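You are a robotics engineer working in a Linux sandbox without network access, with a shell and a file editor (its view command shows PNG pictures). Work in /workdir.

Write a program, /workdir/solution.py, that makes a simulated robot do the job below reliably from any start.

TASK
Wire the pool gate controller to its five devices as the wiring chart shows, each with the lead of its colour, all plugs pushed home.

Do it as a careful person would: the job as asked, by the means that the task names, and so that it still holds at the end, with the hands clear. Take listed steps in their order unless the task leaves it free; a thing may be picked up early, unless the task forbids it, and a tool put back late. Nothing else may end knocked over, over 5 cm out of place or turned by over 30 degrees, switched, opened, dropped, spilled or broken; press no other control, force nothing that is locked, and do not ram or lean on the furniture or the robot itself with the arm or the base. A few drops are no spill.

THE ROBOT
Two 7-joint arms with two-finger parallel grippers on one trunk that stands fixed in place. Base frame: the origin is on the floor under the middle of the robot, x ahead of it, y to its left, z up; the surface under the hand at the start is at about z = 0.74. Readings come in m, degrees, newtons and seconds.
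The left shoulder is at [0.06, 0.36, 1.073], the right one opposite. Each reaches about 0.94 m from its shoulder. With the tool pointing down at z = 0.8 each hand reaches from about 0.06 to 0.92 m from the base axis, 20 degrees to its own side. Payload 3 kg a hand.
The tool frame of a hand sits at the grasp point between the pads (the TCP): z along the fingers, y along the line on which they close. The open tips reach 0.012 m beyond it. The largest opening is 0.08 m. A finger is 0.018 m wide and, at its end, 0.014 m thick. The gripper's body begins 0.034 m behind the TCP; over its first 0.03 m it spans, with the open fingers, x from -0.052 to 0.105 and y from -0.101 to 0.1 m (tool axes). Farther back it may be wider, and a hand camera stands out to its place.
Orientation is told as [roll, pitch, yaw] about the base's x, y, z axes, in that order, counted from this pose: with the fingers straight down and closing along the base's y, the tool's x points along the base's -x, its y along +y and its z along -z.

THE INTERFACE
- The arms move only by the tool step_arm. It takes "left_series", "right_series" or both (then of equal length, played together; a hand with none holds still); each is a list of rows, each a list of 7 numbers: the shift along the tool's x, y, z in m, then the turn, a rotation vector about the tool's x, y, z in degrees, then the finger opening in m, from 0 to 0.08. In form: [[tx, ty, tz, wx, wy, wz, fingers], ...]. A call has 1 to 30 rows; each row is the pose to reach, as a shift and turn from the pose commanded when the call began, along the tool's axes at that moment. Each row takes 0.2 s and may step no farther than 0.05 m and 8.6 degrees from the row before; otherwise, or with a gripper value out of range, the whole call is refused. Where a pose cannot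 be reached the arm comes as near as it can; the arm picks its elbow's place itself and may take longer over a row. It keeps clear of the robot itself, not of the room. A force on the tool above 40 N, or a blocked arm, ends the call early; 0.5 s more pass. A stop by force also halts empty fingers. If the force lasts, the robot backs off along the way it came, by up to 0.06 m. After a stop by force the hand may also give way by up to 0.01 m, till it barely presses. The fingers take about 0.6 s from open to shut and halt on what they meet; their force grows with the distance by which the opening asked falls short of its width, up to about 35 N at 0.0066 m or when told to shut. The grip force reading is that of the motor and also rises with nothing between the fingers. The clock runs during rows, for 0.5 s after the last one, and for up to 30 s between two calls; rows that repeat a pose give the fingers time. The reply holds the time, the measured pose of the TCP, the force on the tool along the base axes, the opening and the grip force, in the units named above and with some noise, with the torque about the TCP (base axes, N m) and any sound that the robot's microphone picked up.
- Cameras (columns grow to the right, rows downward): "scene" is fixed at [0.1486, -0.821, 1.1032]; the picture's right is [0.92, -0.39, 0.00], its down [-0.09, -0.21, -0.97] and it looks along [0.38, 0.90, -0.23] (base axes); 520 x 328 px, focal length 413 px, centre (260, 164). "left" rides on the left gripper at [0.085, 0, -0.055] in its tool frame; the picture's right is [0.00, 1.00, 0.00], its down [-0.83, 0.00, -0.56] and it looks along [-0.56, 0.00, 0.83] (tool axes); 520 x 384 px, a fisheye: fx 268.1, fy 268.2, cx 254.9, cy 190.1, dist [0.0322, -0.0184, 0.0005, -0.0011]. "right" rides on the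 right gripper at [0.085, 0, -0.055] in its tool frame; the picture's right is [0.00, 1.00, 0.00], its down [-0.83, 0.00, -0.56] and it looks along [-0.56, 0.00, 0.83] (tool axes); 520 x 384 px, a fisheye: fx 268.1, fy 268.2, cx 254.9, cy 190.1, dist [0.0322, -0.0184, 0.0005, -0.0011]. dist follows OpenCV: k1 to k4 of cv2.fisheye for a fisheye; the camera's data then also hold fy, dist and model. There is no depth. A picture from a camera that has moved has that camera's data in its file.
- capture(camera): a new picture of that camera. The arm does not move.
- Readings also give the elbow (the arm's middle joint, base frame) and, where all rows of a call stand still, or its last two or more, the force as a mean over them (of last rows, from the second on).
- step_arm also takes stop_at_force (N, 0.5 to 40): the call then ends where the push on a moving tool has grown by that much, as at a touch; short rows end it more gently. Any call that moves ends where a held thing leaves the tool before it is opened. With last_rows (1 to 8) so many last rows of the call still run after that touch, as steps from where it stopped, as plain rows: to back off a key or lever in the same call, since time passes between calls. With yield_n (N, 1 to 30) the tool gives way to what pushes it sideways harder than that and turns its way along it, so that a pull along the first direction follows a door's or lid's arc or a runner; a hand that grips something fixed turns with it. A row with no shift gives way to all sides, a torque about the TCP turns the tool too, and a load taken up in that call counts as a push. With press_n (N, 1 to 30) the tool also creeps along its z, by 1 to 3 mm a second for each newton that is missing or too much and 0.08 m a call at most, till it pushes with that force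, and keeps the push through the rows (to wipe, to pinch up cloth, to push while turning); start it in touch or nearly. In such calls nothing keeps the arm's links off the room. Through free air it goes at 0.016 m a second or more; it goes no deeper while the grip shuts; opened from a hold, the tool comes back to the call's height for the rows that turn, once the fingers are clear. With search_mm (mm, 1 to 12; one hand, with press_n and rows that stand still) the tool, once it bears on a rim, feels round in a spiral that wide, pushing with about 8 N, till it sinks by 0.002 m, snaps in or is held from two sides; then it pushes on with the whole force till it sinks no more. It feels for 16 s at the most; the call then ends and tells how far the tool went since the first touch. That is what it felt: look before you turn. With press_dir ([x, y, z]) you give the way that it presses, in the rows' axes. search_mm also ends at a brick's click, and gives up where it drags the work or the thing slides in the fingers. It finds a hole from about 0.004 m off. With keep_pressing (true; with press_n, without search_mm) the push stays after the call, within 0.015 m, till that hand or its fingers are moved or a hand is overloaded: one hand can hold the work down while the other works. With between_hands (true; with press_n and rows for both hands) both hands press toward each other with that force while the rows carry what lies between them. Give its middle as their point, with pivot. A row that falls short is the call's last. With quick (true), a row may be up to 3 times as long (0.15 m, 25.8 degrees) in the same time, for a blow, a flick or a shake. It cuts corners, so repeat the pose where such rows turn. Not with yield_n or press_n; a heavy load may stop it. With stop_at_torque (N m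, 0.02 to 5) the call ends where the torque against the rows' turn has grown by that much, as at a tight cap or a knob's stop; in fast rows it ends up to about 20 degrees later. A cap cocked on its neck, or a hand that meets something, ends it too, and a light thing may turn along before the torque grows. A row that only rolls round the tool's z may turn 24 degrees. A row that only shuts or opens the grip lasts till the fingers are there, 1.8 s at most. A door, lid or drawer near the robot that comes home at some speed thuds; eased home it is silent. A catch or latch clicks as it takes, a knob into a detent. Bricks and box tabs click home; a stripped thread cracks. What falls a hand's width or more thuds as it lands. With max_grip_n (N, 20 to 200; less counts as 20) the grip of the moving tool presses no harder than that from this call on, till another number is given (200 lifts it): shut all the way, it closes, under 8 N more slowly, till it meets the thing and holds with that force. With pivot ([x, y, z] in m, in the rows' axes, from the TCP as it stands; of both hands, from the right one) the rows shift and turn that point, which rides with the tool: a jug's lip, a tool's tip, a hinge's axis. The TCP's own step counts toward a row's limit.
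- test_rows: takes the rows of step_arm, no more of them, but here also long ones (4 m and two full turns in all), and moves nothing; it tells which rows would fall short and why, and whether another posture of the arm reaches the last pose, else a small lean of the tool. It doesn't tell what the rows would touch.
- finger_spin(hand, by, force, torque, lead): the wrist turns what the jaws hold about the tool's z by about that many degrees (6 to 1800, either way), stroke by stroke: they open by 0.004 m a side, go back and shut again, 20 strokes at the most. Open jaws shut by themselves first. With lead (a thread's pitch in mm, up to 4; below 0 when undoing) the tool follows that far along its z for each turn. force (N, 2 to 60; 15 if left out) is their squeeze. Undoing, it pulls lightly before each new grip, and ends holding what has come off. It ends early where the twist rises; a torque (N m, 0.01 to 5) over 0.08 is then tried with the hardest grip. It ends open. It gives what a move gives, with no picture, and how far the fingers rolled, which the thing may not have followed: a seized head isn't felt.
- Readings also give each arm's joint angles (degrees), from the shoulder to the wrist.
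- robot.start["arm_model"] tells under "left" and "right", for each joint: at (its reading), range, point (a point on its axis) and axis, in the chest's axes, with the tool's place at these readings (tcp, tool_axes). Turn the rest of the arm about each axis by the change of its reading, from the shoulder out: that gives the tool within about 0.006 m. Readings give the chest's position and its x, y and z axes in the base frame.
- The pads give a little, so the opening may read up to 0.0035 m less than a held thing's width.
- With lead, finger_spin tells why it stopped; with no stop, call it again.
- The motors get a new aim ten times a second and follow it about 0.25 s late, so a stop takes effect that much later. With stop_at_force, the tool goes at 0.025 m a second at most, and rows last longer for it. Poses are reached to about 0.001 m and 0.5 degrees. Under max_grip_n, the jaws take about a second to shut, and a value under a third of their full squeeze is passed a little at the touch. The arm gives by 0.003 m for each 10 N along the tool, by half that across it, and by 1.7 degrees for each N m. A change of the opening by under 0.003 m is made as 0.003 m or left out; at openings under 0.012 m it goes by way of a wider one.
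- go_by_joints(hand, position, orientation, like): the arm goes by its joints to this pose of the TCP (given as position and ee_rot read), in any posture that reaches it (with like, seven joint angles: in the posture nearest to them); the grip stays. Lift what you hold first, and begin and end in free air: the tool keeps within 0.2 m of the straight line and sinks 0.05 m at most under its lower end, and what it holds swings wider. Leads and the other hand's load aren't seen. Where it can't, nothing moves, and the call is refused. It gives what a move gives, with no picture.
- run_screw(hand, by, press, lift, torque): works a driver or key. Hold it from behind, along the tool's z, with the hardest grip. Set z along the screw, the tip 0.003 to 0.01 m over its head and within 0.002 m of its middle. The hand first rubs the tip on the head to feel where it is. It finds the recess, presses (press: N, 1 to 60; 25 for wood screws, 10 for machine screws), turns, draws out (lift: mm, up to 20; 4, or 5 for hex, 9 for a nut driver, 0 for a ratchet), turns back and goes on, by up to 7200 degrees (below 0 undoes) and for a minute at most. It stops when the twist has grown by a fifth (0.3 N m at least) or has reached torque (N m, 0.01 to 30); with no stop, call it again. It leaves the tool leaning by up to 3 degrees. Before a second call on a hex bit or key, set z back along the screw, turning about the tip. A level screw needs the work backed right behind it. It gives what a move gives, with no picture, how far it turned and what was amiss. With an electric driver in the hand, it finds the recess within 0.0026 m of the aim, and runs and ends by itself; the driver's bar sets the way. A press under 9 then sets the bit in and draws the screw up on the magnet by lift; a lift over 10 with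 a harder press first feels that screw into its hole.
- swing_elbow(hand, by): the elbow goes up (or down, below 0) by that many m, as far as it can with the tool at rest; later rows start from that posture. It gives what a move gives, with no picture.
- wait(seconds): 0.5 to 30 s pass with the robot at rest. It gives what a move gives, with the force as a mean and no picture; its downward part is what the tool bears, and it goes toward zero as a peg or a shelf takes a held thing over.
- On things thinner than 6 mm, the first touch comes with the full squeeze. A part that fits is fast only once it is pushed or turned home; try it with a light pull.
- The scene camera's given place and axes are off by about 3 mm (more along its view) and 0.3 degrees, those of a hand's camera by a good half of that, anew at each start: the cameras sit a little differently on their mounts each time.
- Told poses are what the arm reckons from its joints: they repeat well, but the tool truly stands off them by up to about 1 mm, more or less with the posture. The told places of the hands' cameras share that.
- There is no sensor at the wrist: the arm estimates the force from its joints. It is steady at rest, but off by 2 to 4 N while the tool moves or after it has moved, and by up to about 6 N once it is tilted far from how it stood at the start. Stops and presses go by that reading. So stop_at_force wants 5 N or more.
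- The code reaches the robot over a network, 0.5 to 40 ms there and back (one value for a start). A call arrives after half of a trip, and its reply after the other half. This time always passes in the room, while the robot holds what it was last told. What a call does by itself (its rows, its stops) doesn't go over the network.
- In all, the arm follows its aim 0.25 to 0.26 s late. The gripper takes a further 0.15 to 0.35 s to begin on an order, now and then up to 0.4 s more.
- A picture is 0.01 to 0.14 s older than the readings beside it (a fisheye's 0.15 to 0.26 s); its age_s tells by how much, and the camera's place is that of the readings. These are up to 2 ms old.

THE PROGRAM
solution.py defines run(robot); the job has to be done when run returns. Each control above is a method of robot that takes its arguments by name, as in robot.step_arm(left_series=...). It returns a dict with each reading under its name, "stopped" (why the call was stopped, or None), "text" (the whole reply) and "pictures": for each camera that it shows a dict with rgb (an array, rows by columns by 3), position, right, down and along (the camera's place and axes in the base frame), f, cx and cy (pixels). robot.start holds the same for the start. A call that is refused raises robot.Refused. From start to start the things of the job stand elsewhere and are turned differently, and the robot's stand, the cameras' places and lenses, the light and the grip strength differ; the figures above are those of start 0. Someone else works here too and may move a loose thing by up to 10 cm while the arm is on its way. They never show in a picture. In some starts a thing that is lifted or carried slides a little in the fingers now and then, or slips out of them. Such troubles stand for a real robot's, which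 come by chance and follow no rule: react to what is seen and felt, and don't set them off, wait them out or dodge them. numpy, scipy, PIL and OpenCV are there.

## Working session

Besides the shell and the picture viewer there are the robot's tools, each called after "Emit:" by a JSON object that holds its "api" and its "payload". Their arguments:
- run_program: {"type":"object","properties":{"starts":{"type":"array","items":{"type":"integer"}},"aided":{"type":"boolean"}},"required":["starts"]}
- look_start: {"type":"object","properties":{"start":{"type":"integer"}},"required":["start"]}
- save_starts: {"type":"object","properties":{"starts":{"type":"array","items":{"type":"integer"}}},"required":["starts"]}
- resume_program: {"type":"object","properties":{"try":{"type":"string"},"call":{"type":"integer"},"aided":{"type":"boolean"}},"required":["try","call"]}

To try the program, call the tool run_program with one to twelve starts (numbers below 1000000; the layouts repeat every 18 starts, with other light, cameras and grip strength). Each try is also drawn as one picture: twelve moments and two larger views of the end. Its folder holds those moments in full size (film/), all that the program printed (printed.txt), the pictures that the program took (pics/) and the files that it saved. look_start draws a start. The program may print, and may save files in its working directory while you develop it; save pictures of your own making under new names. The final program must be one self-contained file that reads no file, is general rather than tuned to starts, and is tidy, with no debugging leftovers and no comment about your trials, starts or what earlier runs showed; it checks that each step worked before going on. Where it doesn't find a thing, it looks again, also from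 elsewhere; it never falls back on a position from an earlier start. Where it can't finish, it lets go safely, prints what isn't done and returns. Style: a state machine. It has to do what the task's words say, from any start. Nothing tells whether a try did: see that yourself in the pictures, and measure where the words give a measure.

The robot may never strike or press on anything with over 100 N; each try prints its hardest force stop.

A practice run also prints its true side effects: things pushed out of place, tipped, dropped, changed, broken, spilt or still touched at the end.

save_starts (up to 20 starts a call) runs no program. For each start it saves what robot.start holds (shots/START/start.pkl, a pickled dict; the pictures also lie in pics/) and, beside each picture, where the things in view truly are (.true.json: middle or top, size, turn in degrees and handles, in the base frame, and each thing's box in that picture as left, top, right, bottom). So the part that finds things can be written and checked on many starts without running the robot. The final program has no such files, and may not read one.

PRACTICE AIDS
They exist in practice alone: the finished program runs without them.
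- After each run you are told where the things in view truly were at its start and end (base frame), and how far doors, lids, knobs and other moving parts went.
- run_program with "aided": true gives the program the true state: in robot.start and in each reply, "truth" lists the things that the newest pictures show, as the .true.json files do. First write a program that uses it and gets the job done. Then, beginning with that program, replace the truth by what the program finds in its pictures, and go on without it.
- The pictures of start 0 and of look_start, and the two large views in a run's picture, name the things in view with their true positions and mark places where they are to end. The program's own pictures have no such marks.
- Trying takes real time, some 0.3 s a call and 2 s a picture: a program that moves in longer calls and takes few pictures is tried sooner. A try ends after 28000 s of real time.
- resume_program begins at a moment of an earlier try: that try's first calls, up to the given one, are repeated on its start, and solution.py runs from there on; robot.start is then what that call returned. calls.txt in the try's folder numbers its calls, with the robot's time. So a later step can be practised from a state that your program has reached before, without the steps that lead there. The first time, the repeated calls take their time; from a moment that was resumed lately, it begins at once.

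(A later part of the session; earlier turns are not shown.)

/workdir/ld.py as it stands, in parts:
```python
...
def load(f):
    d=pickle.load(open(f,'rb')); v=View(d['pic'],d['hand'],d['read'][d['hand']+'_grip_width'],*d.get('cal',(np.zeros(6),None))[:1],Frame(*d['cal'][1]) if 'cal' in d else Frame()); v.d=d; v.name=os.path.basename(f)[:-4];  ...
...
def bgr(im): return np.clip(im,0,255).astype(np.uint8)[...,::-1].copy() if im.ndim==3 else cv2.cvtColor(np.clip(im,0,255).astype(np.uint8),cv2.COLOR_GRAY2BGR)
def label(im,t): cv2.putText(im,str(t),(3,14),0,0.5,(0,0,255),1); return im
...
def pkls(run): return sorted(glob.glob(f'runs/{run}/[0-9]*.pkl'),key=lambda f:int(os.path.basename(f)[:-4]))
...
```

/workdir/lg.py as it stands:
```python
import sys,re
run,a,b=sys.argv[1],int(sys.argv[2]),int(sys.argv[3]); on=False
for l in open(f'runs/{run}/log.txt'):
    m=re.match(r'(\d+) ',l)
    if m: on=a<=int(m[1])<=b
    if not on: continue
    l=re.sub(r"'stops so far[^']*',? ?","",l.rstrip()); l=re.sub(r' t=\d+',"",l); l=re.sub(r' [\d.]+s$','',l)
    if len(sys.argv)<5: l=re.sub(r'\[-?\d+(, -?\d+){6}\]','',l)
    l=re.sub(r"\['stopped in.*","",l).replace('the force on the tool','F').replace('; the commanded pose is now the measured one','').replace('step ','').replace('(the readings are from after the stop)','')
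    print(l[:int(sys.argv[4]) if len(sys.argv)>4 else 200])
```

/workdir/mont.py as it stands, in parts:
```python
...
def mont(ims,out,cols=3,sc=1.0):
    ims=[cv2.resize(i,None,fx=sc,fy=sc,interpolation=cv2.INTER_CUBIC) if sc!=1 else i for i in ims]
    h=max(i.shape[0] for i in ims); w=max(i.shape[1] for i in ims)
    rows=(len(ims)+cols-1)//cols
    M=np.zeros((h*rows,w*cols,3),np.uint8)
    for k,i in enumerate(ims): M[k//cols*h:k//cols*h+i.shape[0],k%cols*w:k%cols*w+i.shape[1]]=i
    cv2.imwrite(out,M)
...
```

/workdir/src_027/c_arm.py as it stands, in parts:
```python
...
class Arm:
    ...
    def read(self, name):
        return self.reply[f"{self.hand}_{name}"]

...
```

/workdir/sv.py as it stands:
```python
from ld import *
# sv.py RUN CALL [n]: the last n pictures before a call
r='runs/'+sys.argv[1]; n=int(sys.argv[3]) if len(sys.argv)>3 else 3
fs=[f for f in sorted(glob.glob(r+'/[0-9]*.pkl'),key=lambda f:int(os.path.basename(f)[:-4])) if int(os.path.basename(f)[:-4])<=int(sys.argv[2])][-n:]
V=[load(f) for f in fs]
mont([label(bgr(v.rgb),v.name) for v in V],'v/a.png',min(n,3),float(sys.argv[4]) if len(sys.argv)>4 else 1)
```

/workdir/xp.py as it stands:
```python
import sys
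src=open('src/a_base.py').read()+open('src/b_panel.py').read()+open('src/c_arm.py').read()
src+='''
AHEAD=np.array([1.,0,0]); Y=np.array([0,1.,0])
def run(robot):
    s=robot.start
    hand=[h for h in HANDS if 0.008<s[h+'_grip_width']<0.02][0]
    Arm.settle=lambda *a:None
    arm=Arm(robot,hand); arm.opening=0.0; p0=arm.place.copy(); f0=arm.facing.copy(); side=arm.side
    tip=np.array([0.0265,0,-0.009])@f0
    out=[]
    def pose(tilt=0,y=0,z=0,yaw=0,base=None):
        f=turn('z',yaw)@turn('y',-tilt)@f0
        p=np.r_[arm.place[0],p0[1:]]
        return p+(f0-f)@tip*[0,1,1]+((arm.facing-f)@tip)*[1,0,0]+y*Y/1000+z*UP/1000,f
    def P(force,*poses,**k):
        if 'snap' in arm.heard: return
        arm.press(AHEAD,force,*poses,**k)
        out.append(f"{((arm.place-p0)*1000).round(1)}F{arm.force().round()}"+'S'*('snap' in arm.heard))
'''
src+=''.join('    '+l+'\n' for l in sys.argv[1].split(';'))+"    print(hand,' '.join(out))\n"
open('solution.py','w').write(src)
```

Emit:
{"api": "resume_program", "payload": {"try": "027_start38", "call": 230}}

```text
start 38: the program ran to its end; ended at 350 s after 2 calls; force stops 0; side effects: pg yellow lead b is still touched; picture: runs/030_start38/film.png
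truly, at the start (base frame, m): blue gate lead middle [0.681, 0.042, 0.743]; blue plug middle [0.679, 0.33, 0.747], turned 0.0 degrees; blue plug middle [0.682, -0.245, 0.747], turned -180.0 degrees; red gate lead middle [0.639, -0.074, 0.743]; red plug middle [0.63, 0.212, 0.747], turned 2.0 degrees; red plug middle [0.649, -0.36, 0.747], turned -178.0 degrees; green gate lead middle [0.491, -0.079, 0.743]; green plug middle [0.467, 0.208, 0.747], turned 5.0 degrees; green plug middle [0.516, -0.366, 0.747], turned -175.0 degrees; orange gate lead middle [0.579, -0.032, 0.743]; orange plug middle [0.586, 0.254, 0.747], turned -1.0 degrees; orange plug middle [0.572, -0.318, 0.747], turned 179.0 degrees; yellow gate lead middle [0.511, 0.088, 0.743]; yellow plug middle [0.528, 0.375, 0.747], turned -4.0 degrees; yellow plug middle [0.479, -0.197, 0.748], turned 169.0 degrees
truly, at the end (base frame, m): blue gate lead middle [0.509, 0.032, 0.746]; blue plug middle [0.541, 0.313, 0.747], turned -9.0 degrees; blue plug middle [0.56, -0.241, 0.75], turned -162.0 degrees; red gate lead middle [0.56, -0.158, 0.743]; red plug middle [0.596, 0.126, 0.747], turned -9.0 degrees; red plug middle [0.533, -0.442, 0.747], turned 173.0 degrees; green gate lead middle [0.514, -0.072, 0.752]; green plug middle [0.468, 0.194, 0.747], turned 4.0 degrees; green plug middle [0.693, -0.21, 0.79], turned -90.0 degrees; orange gate lead middle [0.578, -0.032, 0.743]; orange plug middle [0.586, 0.254, 0.747], turned -3.0 degrees; orange plug middle [0.572, -0.318, 0.747], turned 178.0 degrees; yellow gate lead middle [0.544, -0.162, 0.756]; yellow plug middle [0.485, 0.115, 0.747], turned 2.0 degrees; yellow plug middle [0.693, -0.374, 0.79], turned -90.0 degrees; notepad middle [1.05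, -0.61, 0.744], turned -84.0 degrees
right [ 6.5 -0.2  0.4]F[-17.  -3.  -2.] [10.9  0.   0.4]F[-22.  -3.   0.]S
```

```bash
cd /workdir && python xp.py "P(22,pose());P(25,pose());P(24,pose(-2));P(24,pose(-4));P(24,pose(-6));P(24,pose(3));P(28,pose(-2))"; for s in 47 51 53; do echo == $s; python st.py 027_start$s | grep -v -E "^[0-9]+#[0-9]+ (move|rake).*laid \[[^]]*\] -?[0-9]+$" | grep -v -E "S g-?[0-9.]+ =[0-9]+$" | cut -c1-300; done
```

```text
== 47
449#13 IN l green>EXIT at[-159, 161] y107 g6 c0.4 |457 SNAG d pose is now the measured one |457 ! carry did not come along
469#14 IN l green>EXIT at[-164, 181] y94 g6 c0.4 |483 [2.6 -1.5 -8.1] |P[-12.2 -0.2 -0.6] |490 ease 5 gNone =5
665#19 RESEAT gate g1.9 R |678 ease 5 back_off |679 POP in back_off |682 |P[-3.4 1.1 -0.7] search |691 ease 6 S g2.1 =8 g-0.6 g-0.3 g-0.4 g-0.1 g0.8 g1.0 g0.9 g1.8 g0.9 |732 inspect survey 8
783#21 RESEAT gate g1.9 R |796 ease 5 back_off |797 POP in back_off |800 |P[-3.9 1.3 0.6] search |806 ease 3 S g1.1 =10 g-0.6 g-0.4 g-0.5 g-0.2 g-0.2 g2.2 g1.0 g1.2 g0.8 g0.8 |851 inspect survey 9
866#22 RESEAT STRIKE g2.4 R |879 ease 5 back_off |880 POP in back_off |883 S g0.8 =10 g-0.6 g-0.3 g-0.4 g-0.2 g0.1 g0.5 g1.1 g0.9 g0.9 g0.7 |932 inspect finish 10
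== 51
469#13 move l red>POWER at[-142, -47] y-97 reach155 hy-47 o14 c2.1 |480 drew [-215. 152.]
528#15 move r orange>gate at[-132, -214] y-86 reach47 hy-93 o14 c2.4 |534 ! finger
547#16 move r orange>gate at[-132, -215] y-85 reach83 hy40 o29 c1.5 |552 ! take is not where it seemed to be
587#17 move r orange>gate at[-132, -215] y-85 reach83 hy40 o29 c1.5 |592 ! take is not where it seemed to be
627#18 IN r orange>gate at[-132, -215] y-85 g6 c4.4 doubt orange |641 |P[-3.7 -0.8 -5.5] search |649 ease 5 back_off |653 |P[-7.5 -0.7 0. ] |660 ease 5 back_off |665 laid [-156. -292.] -80
680#19 IN r orange>gate at[-158, -302] y-77 c0.0 |694 S g-0.3 =10 g-0.0 g-0.3 g-0.1 g0.6 g0.2 g-0.3 g-0.3 g0.3 g-0.3 g0.9 |742 inspect survey 9
755#20 RESEAT net g0.9 R |767 ease 5 back_off |768 POP in back_off |771 |P[-11.5 0.4 0.1] |776 ease 3 S g-0.5 =10 g-0.0 g-0.1 g-0.2 g0.5 g0.1 g-0.1 g-0.1 g0.3 g-0.3 g-0.3 |819 inspect finish 10
== 53
68#1 rake left
243#7 IN l blue>card at[-188, 196] y13 g6 c1.0 |247 replan 4.4
346#11 IN r yellow>net at[-180, -131] y-88 g6 c0.4 |360 [0.8 0.4 -1. ] turn_over |375 [2.3 0.1 -1.1] turn_over |393 [1.6 0.6 -4.7] |P[-10.2 -0.5 1.3] |400 ease 5 g4.4 =5
485#14 IN r red>POWER at[-171, -16] y-124 g6 c0.4 |500 SNAG |500 ! carry did not come along |515 POP in survey
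515#15 IN l blue>card at[-216, 188] y25 g6 c0.4 |529 S g0.2 =8 g0.2 g0.2 g-0.1 g0.1 gNone g0.3 g-0.1 g0.5 |573 inspect survey 7
586#16 move l orange>STRIKE at[-63, -52] y-41 reach107 hy-38 o14 c1.4 |598 drew [-215. -130.]
612#17 IN r orange>STRIKE at[-100, -94] y-14 c0.0 |619 ! grasp the jaws closed on more than the lead
667#19 move r blue>READER at[-149, -267] y-81 reach-4 hy-81 g6 c1.2 |671 replan 4.4
767#23 IN r blue>READER at[-150, -264] y-80 g6 c4.4 |780 SNAG |780 ! stretch did not come along
796#24 IN r blue>READER at[-119, -182] y-13 g6 c0.4 |811 |P[-6.7 -0.7 0.8] |816 ease 3 S g0.5 =10 g-0.0 g0.2 g-0.3 g0.2 g0.2 g0.5 g0.3 g0.2 g0.1 g2.7 |861 inspect survey 9
874#25 RESEAT net g2.8 R |887 ease 5 back_off |888 POP in back_off |891 S g0.1 =10 g0.3 g0.1 g-0.1 g0.2 g0.3 g0.3 g0.1 g0.2 g-0.1 g0.1 |940 inspect finish 10
```

Emit:
{"api": "resume_program", "payload": {"try": "027_start46", "call": 480}}

```text
start 46: the program ran to its end; ended at 768 s after 1 calls; force stops 0; side effects: pg red lead a is still touched; picture: runs/031_start46/film.png
truly, at the start (base frame, m): blue gate lead middle [0.503, 0.146, 0.743]; blue plug middle [0.503, 0.433, 0.747], turned 0.0 degrees; blue plug middle [0.481, -0.14, 0.747], turned 169.0 degrees; red gate lead middle [0.55, 0.036, 0.743]; red plug middle [0.581, 0.319, 0.747], turned -3.0 degrees; red plug middle [0.507, -0.245, 0.747], turned 173.0 degrees; green gate lead middle [0.429, 0.007, 0.743]; green plug middle [0.433, 0.295, 0.747], turned -1.0 degrees; green plug middle [0.427, -0.281, 0.747], turned 179.0 degrees; orange gate lead middle [0.544, 0.171, 0.744]; orange plug middle [0.55, 0.453, 0.747], turned 1.0 degrees; orange plug middle [0.565, -0.108, 0.748], turned -173.0 degrees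; yellow gate lead middle [0.448, 0.124, 0.743]; yellow plug middle [0.44, 0.411, 0.747], turned 2.0 degrees; yellow plug middle [0.456, -0.164, 0.747], turned -178.0 degrees
truly, at the end (base frame, m): blue gate lead middle [0.522, 0.142, 0.763]; blue plug middle [0.642, 0.265, 0.79], turned -90.0 degrees; blue plug middle [0.642, -0.04, 0.79], turned -90.0 degrees; red gate lead middle [0.487, 0.284, 0.75]; red plug middle [0.641, 0.385, 0.79], turned -90.0 degrees; red plug middle [0.49, 0.048, 0.747], turned 162.0 degrees; green gate lead middle [0.538, 0.039, 0.766]; green plug middle [0.635, 0.141, 0.789], turned -91.0 degrees; green plug middle [0.643, -0.16, 0.79], turned -90.0 degrees; orange gate lead middle [0.547, 0.006, 0.762]; orange plug middle [0.641, 0.005, 0.79], turned -90.0 degrees; orange plug middle [0.612, -0.203, 0.747], turned -150.0 degrees; yellow gate lead middle [0.529, -0.16, 0.757]; yellow plug middle [0.515, 0.097, 0.751], turned 16.0 degrees; yellow plug middle [0.642, -0.324, 0.79], turned -92.0 degrees
left [7.3 0.  0.2]F[-18.   0.   0.]S
```

Emit:
{"api": "resume_program", "payload": {"try": "027_start53", "call": 395}}

```text
start 53: the program crashed; ended at 686 s after 0 calls; force stops 0; side effects: none; picture: runs/032_start53/film.png
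truly, at the start (base frame, m): blue gate lead middle [0.483, 0.046, 0.743]; blue plug middle [0.493, 0.323, 0.747], turned -24.0 degrees; blue plug middle [0.505, -0.237, 0.747], turned 180.0 degrees; red gate lead middle [0.633, 0.127, 0.743]; red plug middle [0.642, 0.413, 0.747], turned -2.0 degrees; red plug middle [0.626, -0.158, 0.747], turned 178.0 degrees; green gate lead middle [0.416, -0.012, 0.743]; green plug middle [0.425, 0.276, 0.747], turned -2.0 degrees; green plug middle [0.408, -0.3, 0.747], turned 178.0 degrees; orange gate lead middle [0.564, 0.14, 0.743]; orange plug middle [0.599, 0.423, 0.747], turned -7.0 degrees; orange plug middle [0.528, -0.144, 0.747], turned 173.0 degrees; yellow gate lead middle [0.494, 0.197, 0.744]; yellow plug middle [0.521, 0.482, 0.747], turned -5.0 degrees; yellow plug middle [0.485, -0.088, 0.747], turned 180.0 degrees
truly, at the end (base frame, m): blue gate lead middle [0.472, 0.038, 0.743]; blue plug middle [0.471, 0.297, 0.747], turned -37.0 degrees; blue plug middle [0.505, -0.237, 0.747], turned 177.0 degrees; red gate lead middle [0.493, 0.1, 0.747]; red plug middle [0.518, 0.352, 0.747], turned 20.0 degrees; red plug middle [0.486, -0.163, 0.747], turned 156.0 degrees; green gate lead middle [0.501, -0.04, 0.754]; green plug middle [0.619, 0.151, 0.747], turned -57.0 degrees; green plug middle [0.643, -0.16, 0.79], turned -90.0 degrees; orange gate lead middle [0.542, -0.017, 0.751]; orange plug middle [0.508, 0.264, 0.747], turned 10.0 degrees; orange plug middle [0.641, -0.245, 0.79], turned -90.0 degrees; yellow gate lead middle [0.516, 0.109, 0.758]; yellow plug middle [0.643, 0.05, 0.79], turned -90.0 degrees; yellow plug middle [0.481, -0.081, 0.747], turned -175.0 degrees; notepad middle [1.0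, -0.56, 0.744], turned -84.0 degrees
Traceback (most recent call last):
  File "solution.py", line 544, in run
    hand=[h for h in HANDS if 0.008<s[h+'_grip_width']<0.02][0]
         ~~~~~~~~~~~~~~~~~~~~~~~~~~~~~~~~~~~~~~~~~~~~~~~~~~~^^^
IndexError: list index out of range
```

```bash
cd /workdir && cat t17.py; python t17.py 027_start37:249 027_start37:260 027_start37:543 027_start37:619 027_start47:483 027_start51:641 027_start51:653 027_start45:467 027_start37:444 027_start41:511 027_start40:429 027_start46:109
```

```text
from ld import *
ims=[]
for a in sys.argv[1:]:
    run,call=a.split(':'); run='026_start'+run if '_' not in run else run
    f=[f for f in pkls(run) if int(os.path.basename(f)[:-4])<=int(call)][-1]; v=load(f)
    ims.append(label(cv2.resize(bgr(v.rgb[170:330,185:325]),None,fx=1.3,fy=1.3),run[-2:]+':'+v.name))
mont(ims,'v/a.png',8)
```

View /workdir/v/a.png

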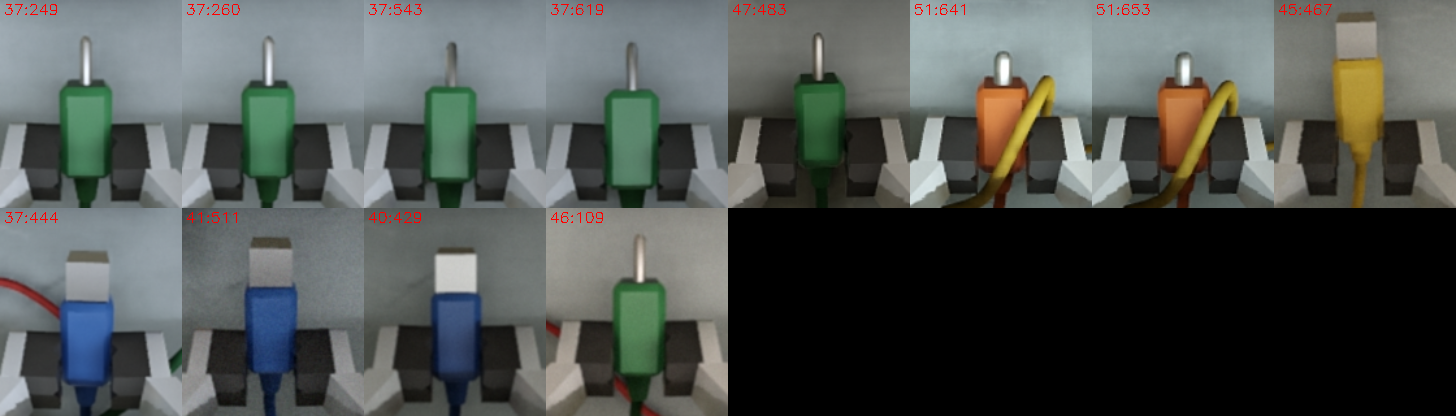

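```bash
cd /workdir && cat > t21.py <<'E'
import re,glob,sys,numpy as np
R=[]
for d in sorted(glob.glob(f'runs/027_*')):
    L=open(d+'/story.txt').read().split('\n'); first=True; turned=False
    for l in L:
        w=l.split()
        if len(w)<2: continue
        if w[1].startswith('#'): first=True; turned=False; col=(re.search(r'(\w+)->',l) or [0,'RS'])[1]
        v=re.search(r'\[([-\d. ]+)\]',l)
        if w[1]=='aim' and v:
            a=np.array(v[1].split(),float)
            if 'turn_over' in l: turned=True
        if w[1]=='push':
            p=np.array(v[1].split(),float)
            if first and col!='RS':
                used=a[2] if np.linalg.norm(a)>=5 else 0
                R.append((a[2],used-p[2],p[0],'search' in l,turned,a[1],-p[1]))
            first=False
R=np.array(R,float); ok=(R[:,2]>-9.6)
for lo,hi in ((-9,-4),(-4,-2.5),(-2.5,-1.5),(-1.5,-.5),(-.5,.5),(.5,5)):
    m=ok&(R[:,0]>=lo)&(R[:,0]<hi); print(lo,hi,m.sum(),np.sort(R[m,1]).round(1))
E
python t21.py
```

```text
-9 -4 1 [-6.5]
-4 -2.5 11 [-4.8 -3.5 -1.3 -0.5 -0.4 -0.3 -0.3 -0.2 -0.1  0.3  0.5]
-2.5 -1.5 14 [-1.7 -1.3 -1.2 -0.8 -0.7 -0.7 -0.7 -0.3 -0.1  0.1  0.2  0.2  0.5  1.1]
-1.5 -0.5 25 [-1.1 -0.9 -0.7 -0.5 -0.5 -0.4 -0.4 -0.4 -0.3 -0.3 -0.3 -0.3 -0.2 -0.2
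 -0.2 -0.1 -0.1  0.   0.   0.   0.1  0.2  0.6  0.8  1.1]
-0.5 0.5 26 [-1.8 -0.9 -0.8 -0.8 -0.6 -0.5 -0.5 -0.4 -0.3 -0.3 -0.2 -0.1 -0.1 -0.1
  0.   0.   0.1  0.1  0.1  0.3  0.4  0.4  0.5  0.8  1.1  1.8]
0.5 5 9 [-1.2 -0.6  0.2  0.4  1.7  3.5  3.5  3.6  5.5]
```

```bash
cd /workdir && python lg.py 027_start38 621 632 160; python lg.py 027_start45 64 68 160; python lg.py 027_start39 543 552 160;  python lg.py 027_start47 455 459 160; python lg.py 027_start53 494 503 160
```

```text
621 capture right
#17 RESEAT network box
622 go_b right [0.5964, -0.3618, 0.935] [-19.0, 7.8, 82.7] F [-1.9, 0.2, 0.2] w 0.0602 [-76, 23, 76, 136, -64, 34, -36]  
623 go_b right [0.6143, -0.3739, 0.9299] [0.0, 34.9, -179.8] F [-0.4, 0.2, -1.2] w 0.0602 [-73, 26, 63, 134, -98, 12, -106]  
624 right [0.628, -0.3735, 0.8384] [0.0, 35.0, -179.8] F [-3.4, 1.1, 0.2] w 0.0502 [-64, 44, 55, 127, -120, 21, -93]  
626 capture right
    gap network box 6.9
627 right [0.6635, -0.3743, 0.829] [0.0, 34.9, -179.9] F [-2.6, 0.5, 0.6] w 0.0262 [-59, 48, 52, 121, -117, 22, -97]  
628 right [0.6749, -0.3738, 0.8009] [-0.2, 34.8, -179.9] F [-7.1, 0.3, 5.5] w 0.0262 [-57, 53, 50, 117, -120, 23, -97]  
629 right [0.6756, -0.3744, 0.7989] [0.3, 35.1, -179.6] F [-3.1, 1.3, -0.6] w 0.0 [-57, 54, 50, 117, -121, 23, -96]  ['heard: pop']
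! reseat the jaws closed on nothing
630 right [0.6756, -0.3743, 0.7989] [0.3, 35.1, -179.6] F [-3.3, 1.3, -0.5] w 0.0119 [-57, 54, 50, 117, -121, 23, -96]  
631 right [0.6753, -0.3741, 0.84] [0.3, 35.1, -179.6] F [-1.0, 1.2, -1.8] w 0.0119 [-59, 48, 53, 119, -113, 22, -101]  
  POP in recover
632 right [0.6138, -0.3748, 0.9301] [0.2, 35.1, -179.7] F [0.2, 0.9, -1.0] w 0.0602 [-73, 26, 63, 134, -98, 12, -105]  
64 capture left
#1 move l orange->STRIKE at[-20, 444] y79 reach8 hy-101 l35 g2 o28 c0.5
65 go_b left [0.6649, 0.4873, 0.93] [0.1, 34.7, 78.9] F [1.8, 0.7, -2.4] w 0.0605 [-71, 56, 66, 96, -19, 72, 76]  
66 left [0.7189, 0.4871, 0.8476] [-0.1, 35.1, 78.7] F [0.4, 1.2, -2.4] w 0.0605 [-58, 68, 58, 80, -22, 71, 73] stopped in row 4 (left hand): F passed its limit 
! take no way down to the place
67 left [0.7189, 0.4872, 0.8477] [0.2, 35.2, 78.8] F [2.0, 1.3, -3.3] w 0.0722 [-58, 68, 58, 80, -22, 72, 73]  []
68 left [0.7186, 0.4866, 0.8877] [0.2, 35.2, 78.8] F [1.0, 0.4, -3.2] w 0.0722 [-59, 64, 60, 80, -20, 74, 74]  []
543 left [0.6191, 0.1519, 0.8345] [0.0, 34.9, -120.2] F [2.2, 0.9, -0.7] w 0.0143 [-22, 50, 58, 112, -84, 76, -42]  
544 left [0.6402, 0.2315, 0.836] [0.2, 35.0, 179.9] F [0.9, -0.6, -0.1] w 0.0143 [-46, 46, 56, 125, -116, 32, -84]  
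545 left [0.6417, 0.3448, 0.8357] [0.3, 35.1, 179.8] F [1.1, -4.0, -1.4] w 0.0143 [-58, 44, 52, 125, -119, 22, -90] stopped in row 6 (left hand): F changed by a
546 left [0.6415, 0.3509, 0.8355] [0.3, 35.2, 179.9] F [3.1, -6.4, -1.4] w 0.0143 [-58, 43, 52, 125, -120, 21, -90] stopped in row 1 (left hand): F changed by a
547 left [0.6403, 0.3037, 0.8349] [0.0, 35.1, 179.7] F [1.5, 2.1, -0.6] w 0.0143 [-53, 43, 53, 125, -119, 25, -87]  
548 left [0.6401, 0.3479, 0.8349] [0.0, 35.0, 180.0] F [1.2, -3.3, -2.2] w 0.0143 [-58, 43, 52, 125, -119, 21, -90] stopped in row 3 (left hand): F changed by a
549 left [0.6406, 0.351, 0.835] [0.0, 35.0, 179.9] F [2.8, -6.4, -2.1] w 0.0143 [-58, 43, 52, 125, -119, 21, -90] stopped in row 1 (left hand): F changed by as 
550 left [0.6399, 0.3043, 0.8349] [-0.2, 34.9, 179.8] F [1.2, 1.9, 0.0] w 0.0143 [-53, 43, 53, 125, -118, 25, -86]  
  SNAG
! stretch the plug did not come along
551 left [0.6305, 0.3042, 0.8349] [-0.2, 34.9, 179.9] F [1.2, 2.2, -1.2] w 0.0143 [-54, 42, 54, 127, -119, 25, -85]  
552 left [0.6303, 0.3043, 0.764] [-0.2, 34.9, 179.8] F [0.0, 2.0, -0.4] w 0.0143 [-51, 53, 49, 123, -131, 30, -80]  
455 left [0.6492, 0.2537, 0.7608] [0.3, 35.2, -72.1] F [2.3, 1.4, 0.9] w 0.0278 [-21, 63, 50, 92, -70, 87, -18]  
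456 left [0.6493, 0.2538, 0.7604] [0.2, 35.2, -72.1] F [2.2, 1.0, 0.7] w 0.014 [-21, 63, 50, 92, -70, 87, -18]  
  took 161] y108 reach8 hy108 l35 g6 o28 c0.4 w 0.014
457 left [0.6492, 0.2534, 0.8182] [0.3, 35.2, -72.1] F [2.4, 1.6, 1.5] w 0.0 [-22, 57, 52, 94, -66, 89, -20] stopped in row 3 (left hand): the held thing left t
  SNAG d pose is now the measured one
! carry the plug did not come along
458 left [0.6492, 0.2535, 0.818] [0.3, 35.2, -72.1] F [2.3, 1.7, 1.5] w 0.012 [-22, 57, 52, 94, -66, 89, -20]  
459 left [0.6491, 0.2538, 0.8577] [0.2, 35.1, -72.1] F [2.3, 2.5, -0.5] w 0.012 [-24, 53, 54, 95, -63, 91, -22]  
494 right [0.4881, 0.0423, 0.7609] [-0.1, 35.0, 54.0] F [-0.2, -0.6, 2.1] w 0.0142 [8, 71, 54, 79, -50, 95, 16]  
  took 5] y-126 reach8 hy-126 l35 g6 o28 c0.4 w 0.0142
495 right [0.488, 0.0417, 0.8349] [0.0, 35.1, 54.0] F [0.6, -0.7, -0.3] w 0.0142 [5, 65, 58, 81, -47, 100, 16]  
496 right [0.4881, 0.0417, 0.835] [0.0, 35.0, 54.0] F [0.4, -0.4, -0.3] w 0.0142 [5, 65, 58, 81, -47, 100, 16]  
497 right [0.5296, 0.08, 0.8337] [0.5, 35.5, 150.9] F [1.7, -2.6, 2.1] w 0.0142 [2, 55, 58, 104, -90, 76, -50] stopped in row 16 (right hand): F changed by as m
498 right [0.5407, 0.0861, 0.8332] [1.2, 35.3, 171.9] F [2.9, -5.7, 2.2] w 0.0142 [-2, 54, 58, 109, -99, 64, -64] stopped in row 5 (right hand): F changed by as
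499 right [0.5436, 0.0905, 0.8341] [0.6, 35.5, 179.6] F [3.3, -5.5, 0.1] w 0.0142 [-4, 54, 58, 110, -103, 59, -70] stopped in row 2 (right hand): F changed by a
500 right [0.5085, 0.0565, 0.8344] [0.7, 35.7, 179.3] F [10.5, -5.3, -0.4] w 0.0142 [-9, 49, 59, 120, -104, 57, -64]  
  SNAG
! carry the plug did not come along
501 right [0.5086, 0.0564, 0.8342] [0.7, 35.7, 179.3] F [9.8, -5.1, -0.5] w 0.0142 [-9, 49, 59, 120, -104, 57, -64]  
502 right [0.5047, 0.0591, 0.7659] [0.2, 35.5, 179.5] F [3.9, -2.2, 3.6] w 0.0142 [-4, 57, 53, 117, -112, 57, -59]  
503 right [0.5054, 0.059, 0.7656] [0.3, 35.7, 179.3] F [4.3, -4.6, 3.1] w 0.0257 [-4, 57, 53, 116, -112, 58, -59]  
```

```bash
cd /workdir && for d in runs/026_* runs/027_*; do grep -B1 "passed its limit\|blocked" $d/log.txt | grep -v "^--" | sed -e "s/t=[0-9]* //" -e "s/stopped in row/row/" -e "s/(.*hand): the force on the tool passed.*//" -e "s/w 0.0[0-9]* //" | grep "row" | sed "s/^/${d: -2} /" | cut -c1-130; done; sed -n 28,75p src/b_panel.py
```

```text
33 611 step right [0.5972, -0.0221, 0.7628] [0.0, 35.1, 85.1] F [0.1, 0.1, 4.2] [2, 74, 58, 76, -75, 98, -16] row 1 
33 631 step right [0.5943, -0.0252, 0.7641] [-0.1, 35.1, 78.5] F [-0.7, -0.9, 6.4] [3, 74, 56, 74, -70, 98, -12] row 1 
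34 96 step right [0.5904, -0.274, 0.7636] [-0.8, 42.5, 99.8] F [-1.8, 0.0, 2.5] [-26, 53, 50, 116, -87, 80, -24] row 7 
35 355 step right [0.5073, -0.2041, 0.8952] [0.4, 36.3, -125.5] F [-1.2, 1.1, 1.1] [-49, 28, 49, 134, -126, -13, -113] row 4 
35 374 step right [0.4555, -0.2763, 0.7925] [-1.0, 35.4, -149.1] F [3.2, 4.9, -0.4] [-75, 50, 59, 148, -150, 18, -95] row 12 
35 460 step right [0.6265, -0.1011, 0.7556] [-0.2, 41.4, 179.9] F [-2.9, -4.3, 13.0] [-26, 59, 51, 117, -131, 47, -65] row 4 
36 321 step left [0.476, 0.1661, 0.7624] [-0.1, 34.9, -101.1] F [-0.6, -1.5, -0.7] [-22, 50, 56, 127, -78, 77, -12] row 2 
44 289 step right [0.5582, -0.279, 0.7629] [-0.3, 35.3, 112.3] F [1.0, -2.6, 1.6] [-36, 49, 54, 128, -94, 69, -30] row 1 
44 315 step right [0.5628, -0.2883, 0.7621] [0.1, 35.0, 120.1] F [0.7, -1.2, -0.7] [-39, 48, 54, 130, -99, 66, -35] row 1 
40 370 step left [0.5642, 0.136, 0.7625] [0.1, 35.2, -86.9] F [-1.2, 0.8, 2.7] [-15, 61, 55, 103, -74, 87, -13] row 1 
41 571 step right [0.4408, -0.0015, 0.7647] [-0.3, 34.7, 116.9] F [0.0, -0.5, 1.8] [-1, 58, 58, 114, -80, 84, -16] row 1 
45 66 step left [0.7189, 0.4871, 0.8476] [-0.1, 35.1, 78.7] F [0.4, 1.2, -2.4] [-58, 68, 58, 80, -22, 71, 73] row 4 
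# Every socket by name: its place along the panel and the lead that belongs in it.
SOCKETS = {}
for _colour, (_port, _device, _) in CHART.items():
    SOCKETS[_device] = HOUSINGS[_device][0], _colour
    SOCKETS[_port] = PORTS[_port], _colour


def socket_place(name):
    return np.array([0.0, SOCKETS[name][0], SOCKET_HEIGHT])


def fixed_boxes(seated=()):
    """Low and high corners of the board, the housings and what stands out from them."""
    boxes = [BOARD] + [([0.0, y - width / 2, 0.0], [0.06, y + width / 2, height])
                       for y, width, height, _ in HOUSINGS.values()]
    for name, half, bottom, top, depth in (("exit button", 0.018, 0.07, 0.106, 0.014),
                                           ("gate strike", 0.014, 0.074, 0.114, 0.008)):
        boxes.append(([-depth, HOUSINGS[name][0] - half, bottom], [0.0, HOUSINGS[name][0] + half, top]))
    return boxes + [(socket_place(name) - [0.048, 0.008, 0.008], socket_place(name) + [0.0, 0.008, 0.008])
                    for name in seated]


def draw_panel(y, z):
    """Grey sketch of the panel's front at the given places, and where it is defined."""
    y, z = np.meshgrid(y, z)
    sketch = np.where(z < 0.02, 95.0, 65.0)

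    def paint(middle, width, bottom, top, grey):
        sketch[(np.abs(y - middle) <= width / 2) & (z >= bottom) & (z <= top)] = grey

    for name, (middle, width, height, grey) in HOUSINGS.items():
        paint(middle, width, 0.0, height, grey)
        if name != "controller":
            paint(middle, min(0.054, width - 0.006), 0.006, 0.031, max(140, grey))
    paint(0.0, 0.170, 0.108, 0.128, 55)
    paint(0.0, 0.222, 0.069, 0.083, 150)
    paint(0.0, 0.185, 0.011, 0.023, 100)
    paint(HOUSINGS["exit button"][0], 0.030, 0.073, 0.103, 70)
    paint(HOUSINGS["gate strike"][0], 0.028, 0.074, 0.114, 65)
    sketch[z < 0] = 130
    return sketch.astype(np.float32)


def find_panel(views):
    """Sweep a sketch of the panel over the room; return the best place and its correlation."""
    def sweep(xs, ys, yaws, pitch):
        z = np.arange(0.128, -0.012, -pitch)
        own = np.arange(-0.42, 0.39, pitch)
```

```bash
cd /workdir && sed -n 1,17p src/b_panel.py; python lg.py 027_start40 368 372 150; python lg.py 027_start41 569 573 150; python lg.py 026_start44 287 291 150; python sv.py 027_start45 64 1 1; python - <<'E'
from ld import *
ims=[]
for r,c in (('027_start45',64),('027_start40',368),('027_start41',569)):
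    f=[f for f in pkls(r) if int(os.path.basename(f)[:-4])<=c][-1]; v=load(f); ims.append(label(bgr(v.rgb),r+v.name))
mont(ims,'v/a.png',3,0.9)
E
```

```text
# ------------------------------------------------------------------- panel

SOCKET_HEIGHT = 0.050
BOARD = (np.array([0.060, -0.41, 0.0]), np.array([0.085, 0.41, 0.47]))

# Housings from left to right: middle, width, height, grey value of the face.
HOUSINGS = {"power supply": (0.335, 0.105, 0.090, 75),
            "card reader": (0.215, 0.070, 0.120, 35),
            "controller": (0.000, 0.250, 0.140, 135),
            "exit button": (-0.210, 0.070, 0.116, 130),
            "gate strike": (-0.295, 0.045, 0.130, 135),
            "network box": (-0.375, 0.070, 0.084, 190)}
PORTS = {"EXIT": 0.090, "POWER": 0.045, "NETWORK": 0.0, "STRIKE": -0.045, "READER": -0.090}

# The wiring chart: lead colour, controller port, device, kind of plug.
368 left [0.5634, 0.1373, 0.7805] [0.2, 35.1, -86.9] F [0.4, 0.3, 0.9] w 0.028 [-16, 60, 57, 104, -73, 88, -13]  
369 left [0.5642, 0.1371, 0.7607] [0.2, 35.2, -86.9] F [-0.8, 1.7, 0.2] w 0.028 [-15, 62, 55, 103, -74, 87, -13]  
370 left [0.5642, 0.136, 0.7625] [0.1, 35.2, -86.9] F [-1.2, 0.8, 2.7] w 0.0136 [-15, 61, 55, 103, -74, 87, -13] stopped in row 1 (left hand): F passe
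  took , 146] y93 reach8 hy93 l35 g6 o28 c0.4 w 0.0136
371 left [0.5637, 0.1363, 0.834] [0.0, 35.2, -86.9] F [-0.3, 3.2, 0.6] w 0.0136 [-18, 54, 60, 106, -68, 91, -16]  []
372 left [0.5637, 0.1363, 0.834] [0.0, 35.2, -87.0] F [-0.3, 3.2, 0.6] w 0.0136 [-18, 54, 60, 106, -68, 91, -16]  []
569 right [0.4417, -0.0036, 0.7812] [0.0, 34.8, 116.9] F [-0.7, -0.2, 0.9] w 0.0281 [-2, 56, 59, 115, -78, 84, -17]  
570 right [0.4416, -0.0034, 0.761] [0.0, 34.8, 116.9] F [-0.7, -1.5, 1.4] w 0.0281 [-1, 59, 57, 114, -80, 84, -16]  
571 right [0.4408, -0.0015, 0.7647] [-0.3, 34.7, 116.9] F [0.0, -0.5, 1.8] w 0.0126 [-1, 58, 58, 114, -80, 84, -16] stopped in row 1 (right hand): F p
572 right [0.4416, -0.0036, 0.7962] [-0.2, 34.8, 116.9] F [-0.4, -0.4, -1.5] w 0.0017 [-3, 55, 60, 116, -77, 85, -18]  []
573 go_b right [0.4406, -0.0018, 0.7996] [-0.2, 34.7, 116.9] F [-0.1, -1.5, -1.8] w 0.0017 [-2, 54, 60, 116, -76, 85, -18]  []
  took -62] y-63 reach8 hy-63 l35 g6 o28 c1.0 w 0.0017
287 right [0.5561, -0.2801, 0.7814] [-0.2, 35.3, 112.1] F [0.0, -1.1, 0.3] w 0.0355 [-38, 46, 56, 129, -92, 70, -31]  
288 right [0.5569, -0.28, 0.7615] [-0.2, 35.3, 112.1] F [0.9, -0.8, -0.4] w 0.0355 [-36, 49, 54, 128, -94, 69, -30]  
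289 right [0.5582, -0.279, 0.7629] [-0.3, 35.3, 112.3] F [1.0, -2.6, 1.6] w 0.0139 [-36, 49, 54, 128, -94, 69, -30] stopped in row 1 (right hand): F p
  took 237] y-84 reach8 hy-68 l35 g6 o35 c0.8 w 0.0139
290 right [0.5552, -0.2801, 0.8358] [-0.2, 34.9, 111.9] F [0.5, -1.6, -0.8] w 0.0 [-44, 39, 63, 132, -85, 69, -36]  []
291 right [0.5887, -0.1994, 0.8363] [0.3, 35.3, -180.0] F [0.2, -3.2, 0.2] w 0.0 [-48, 43, 60, 132, -118, 37, -76]  []
```

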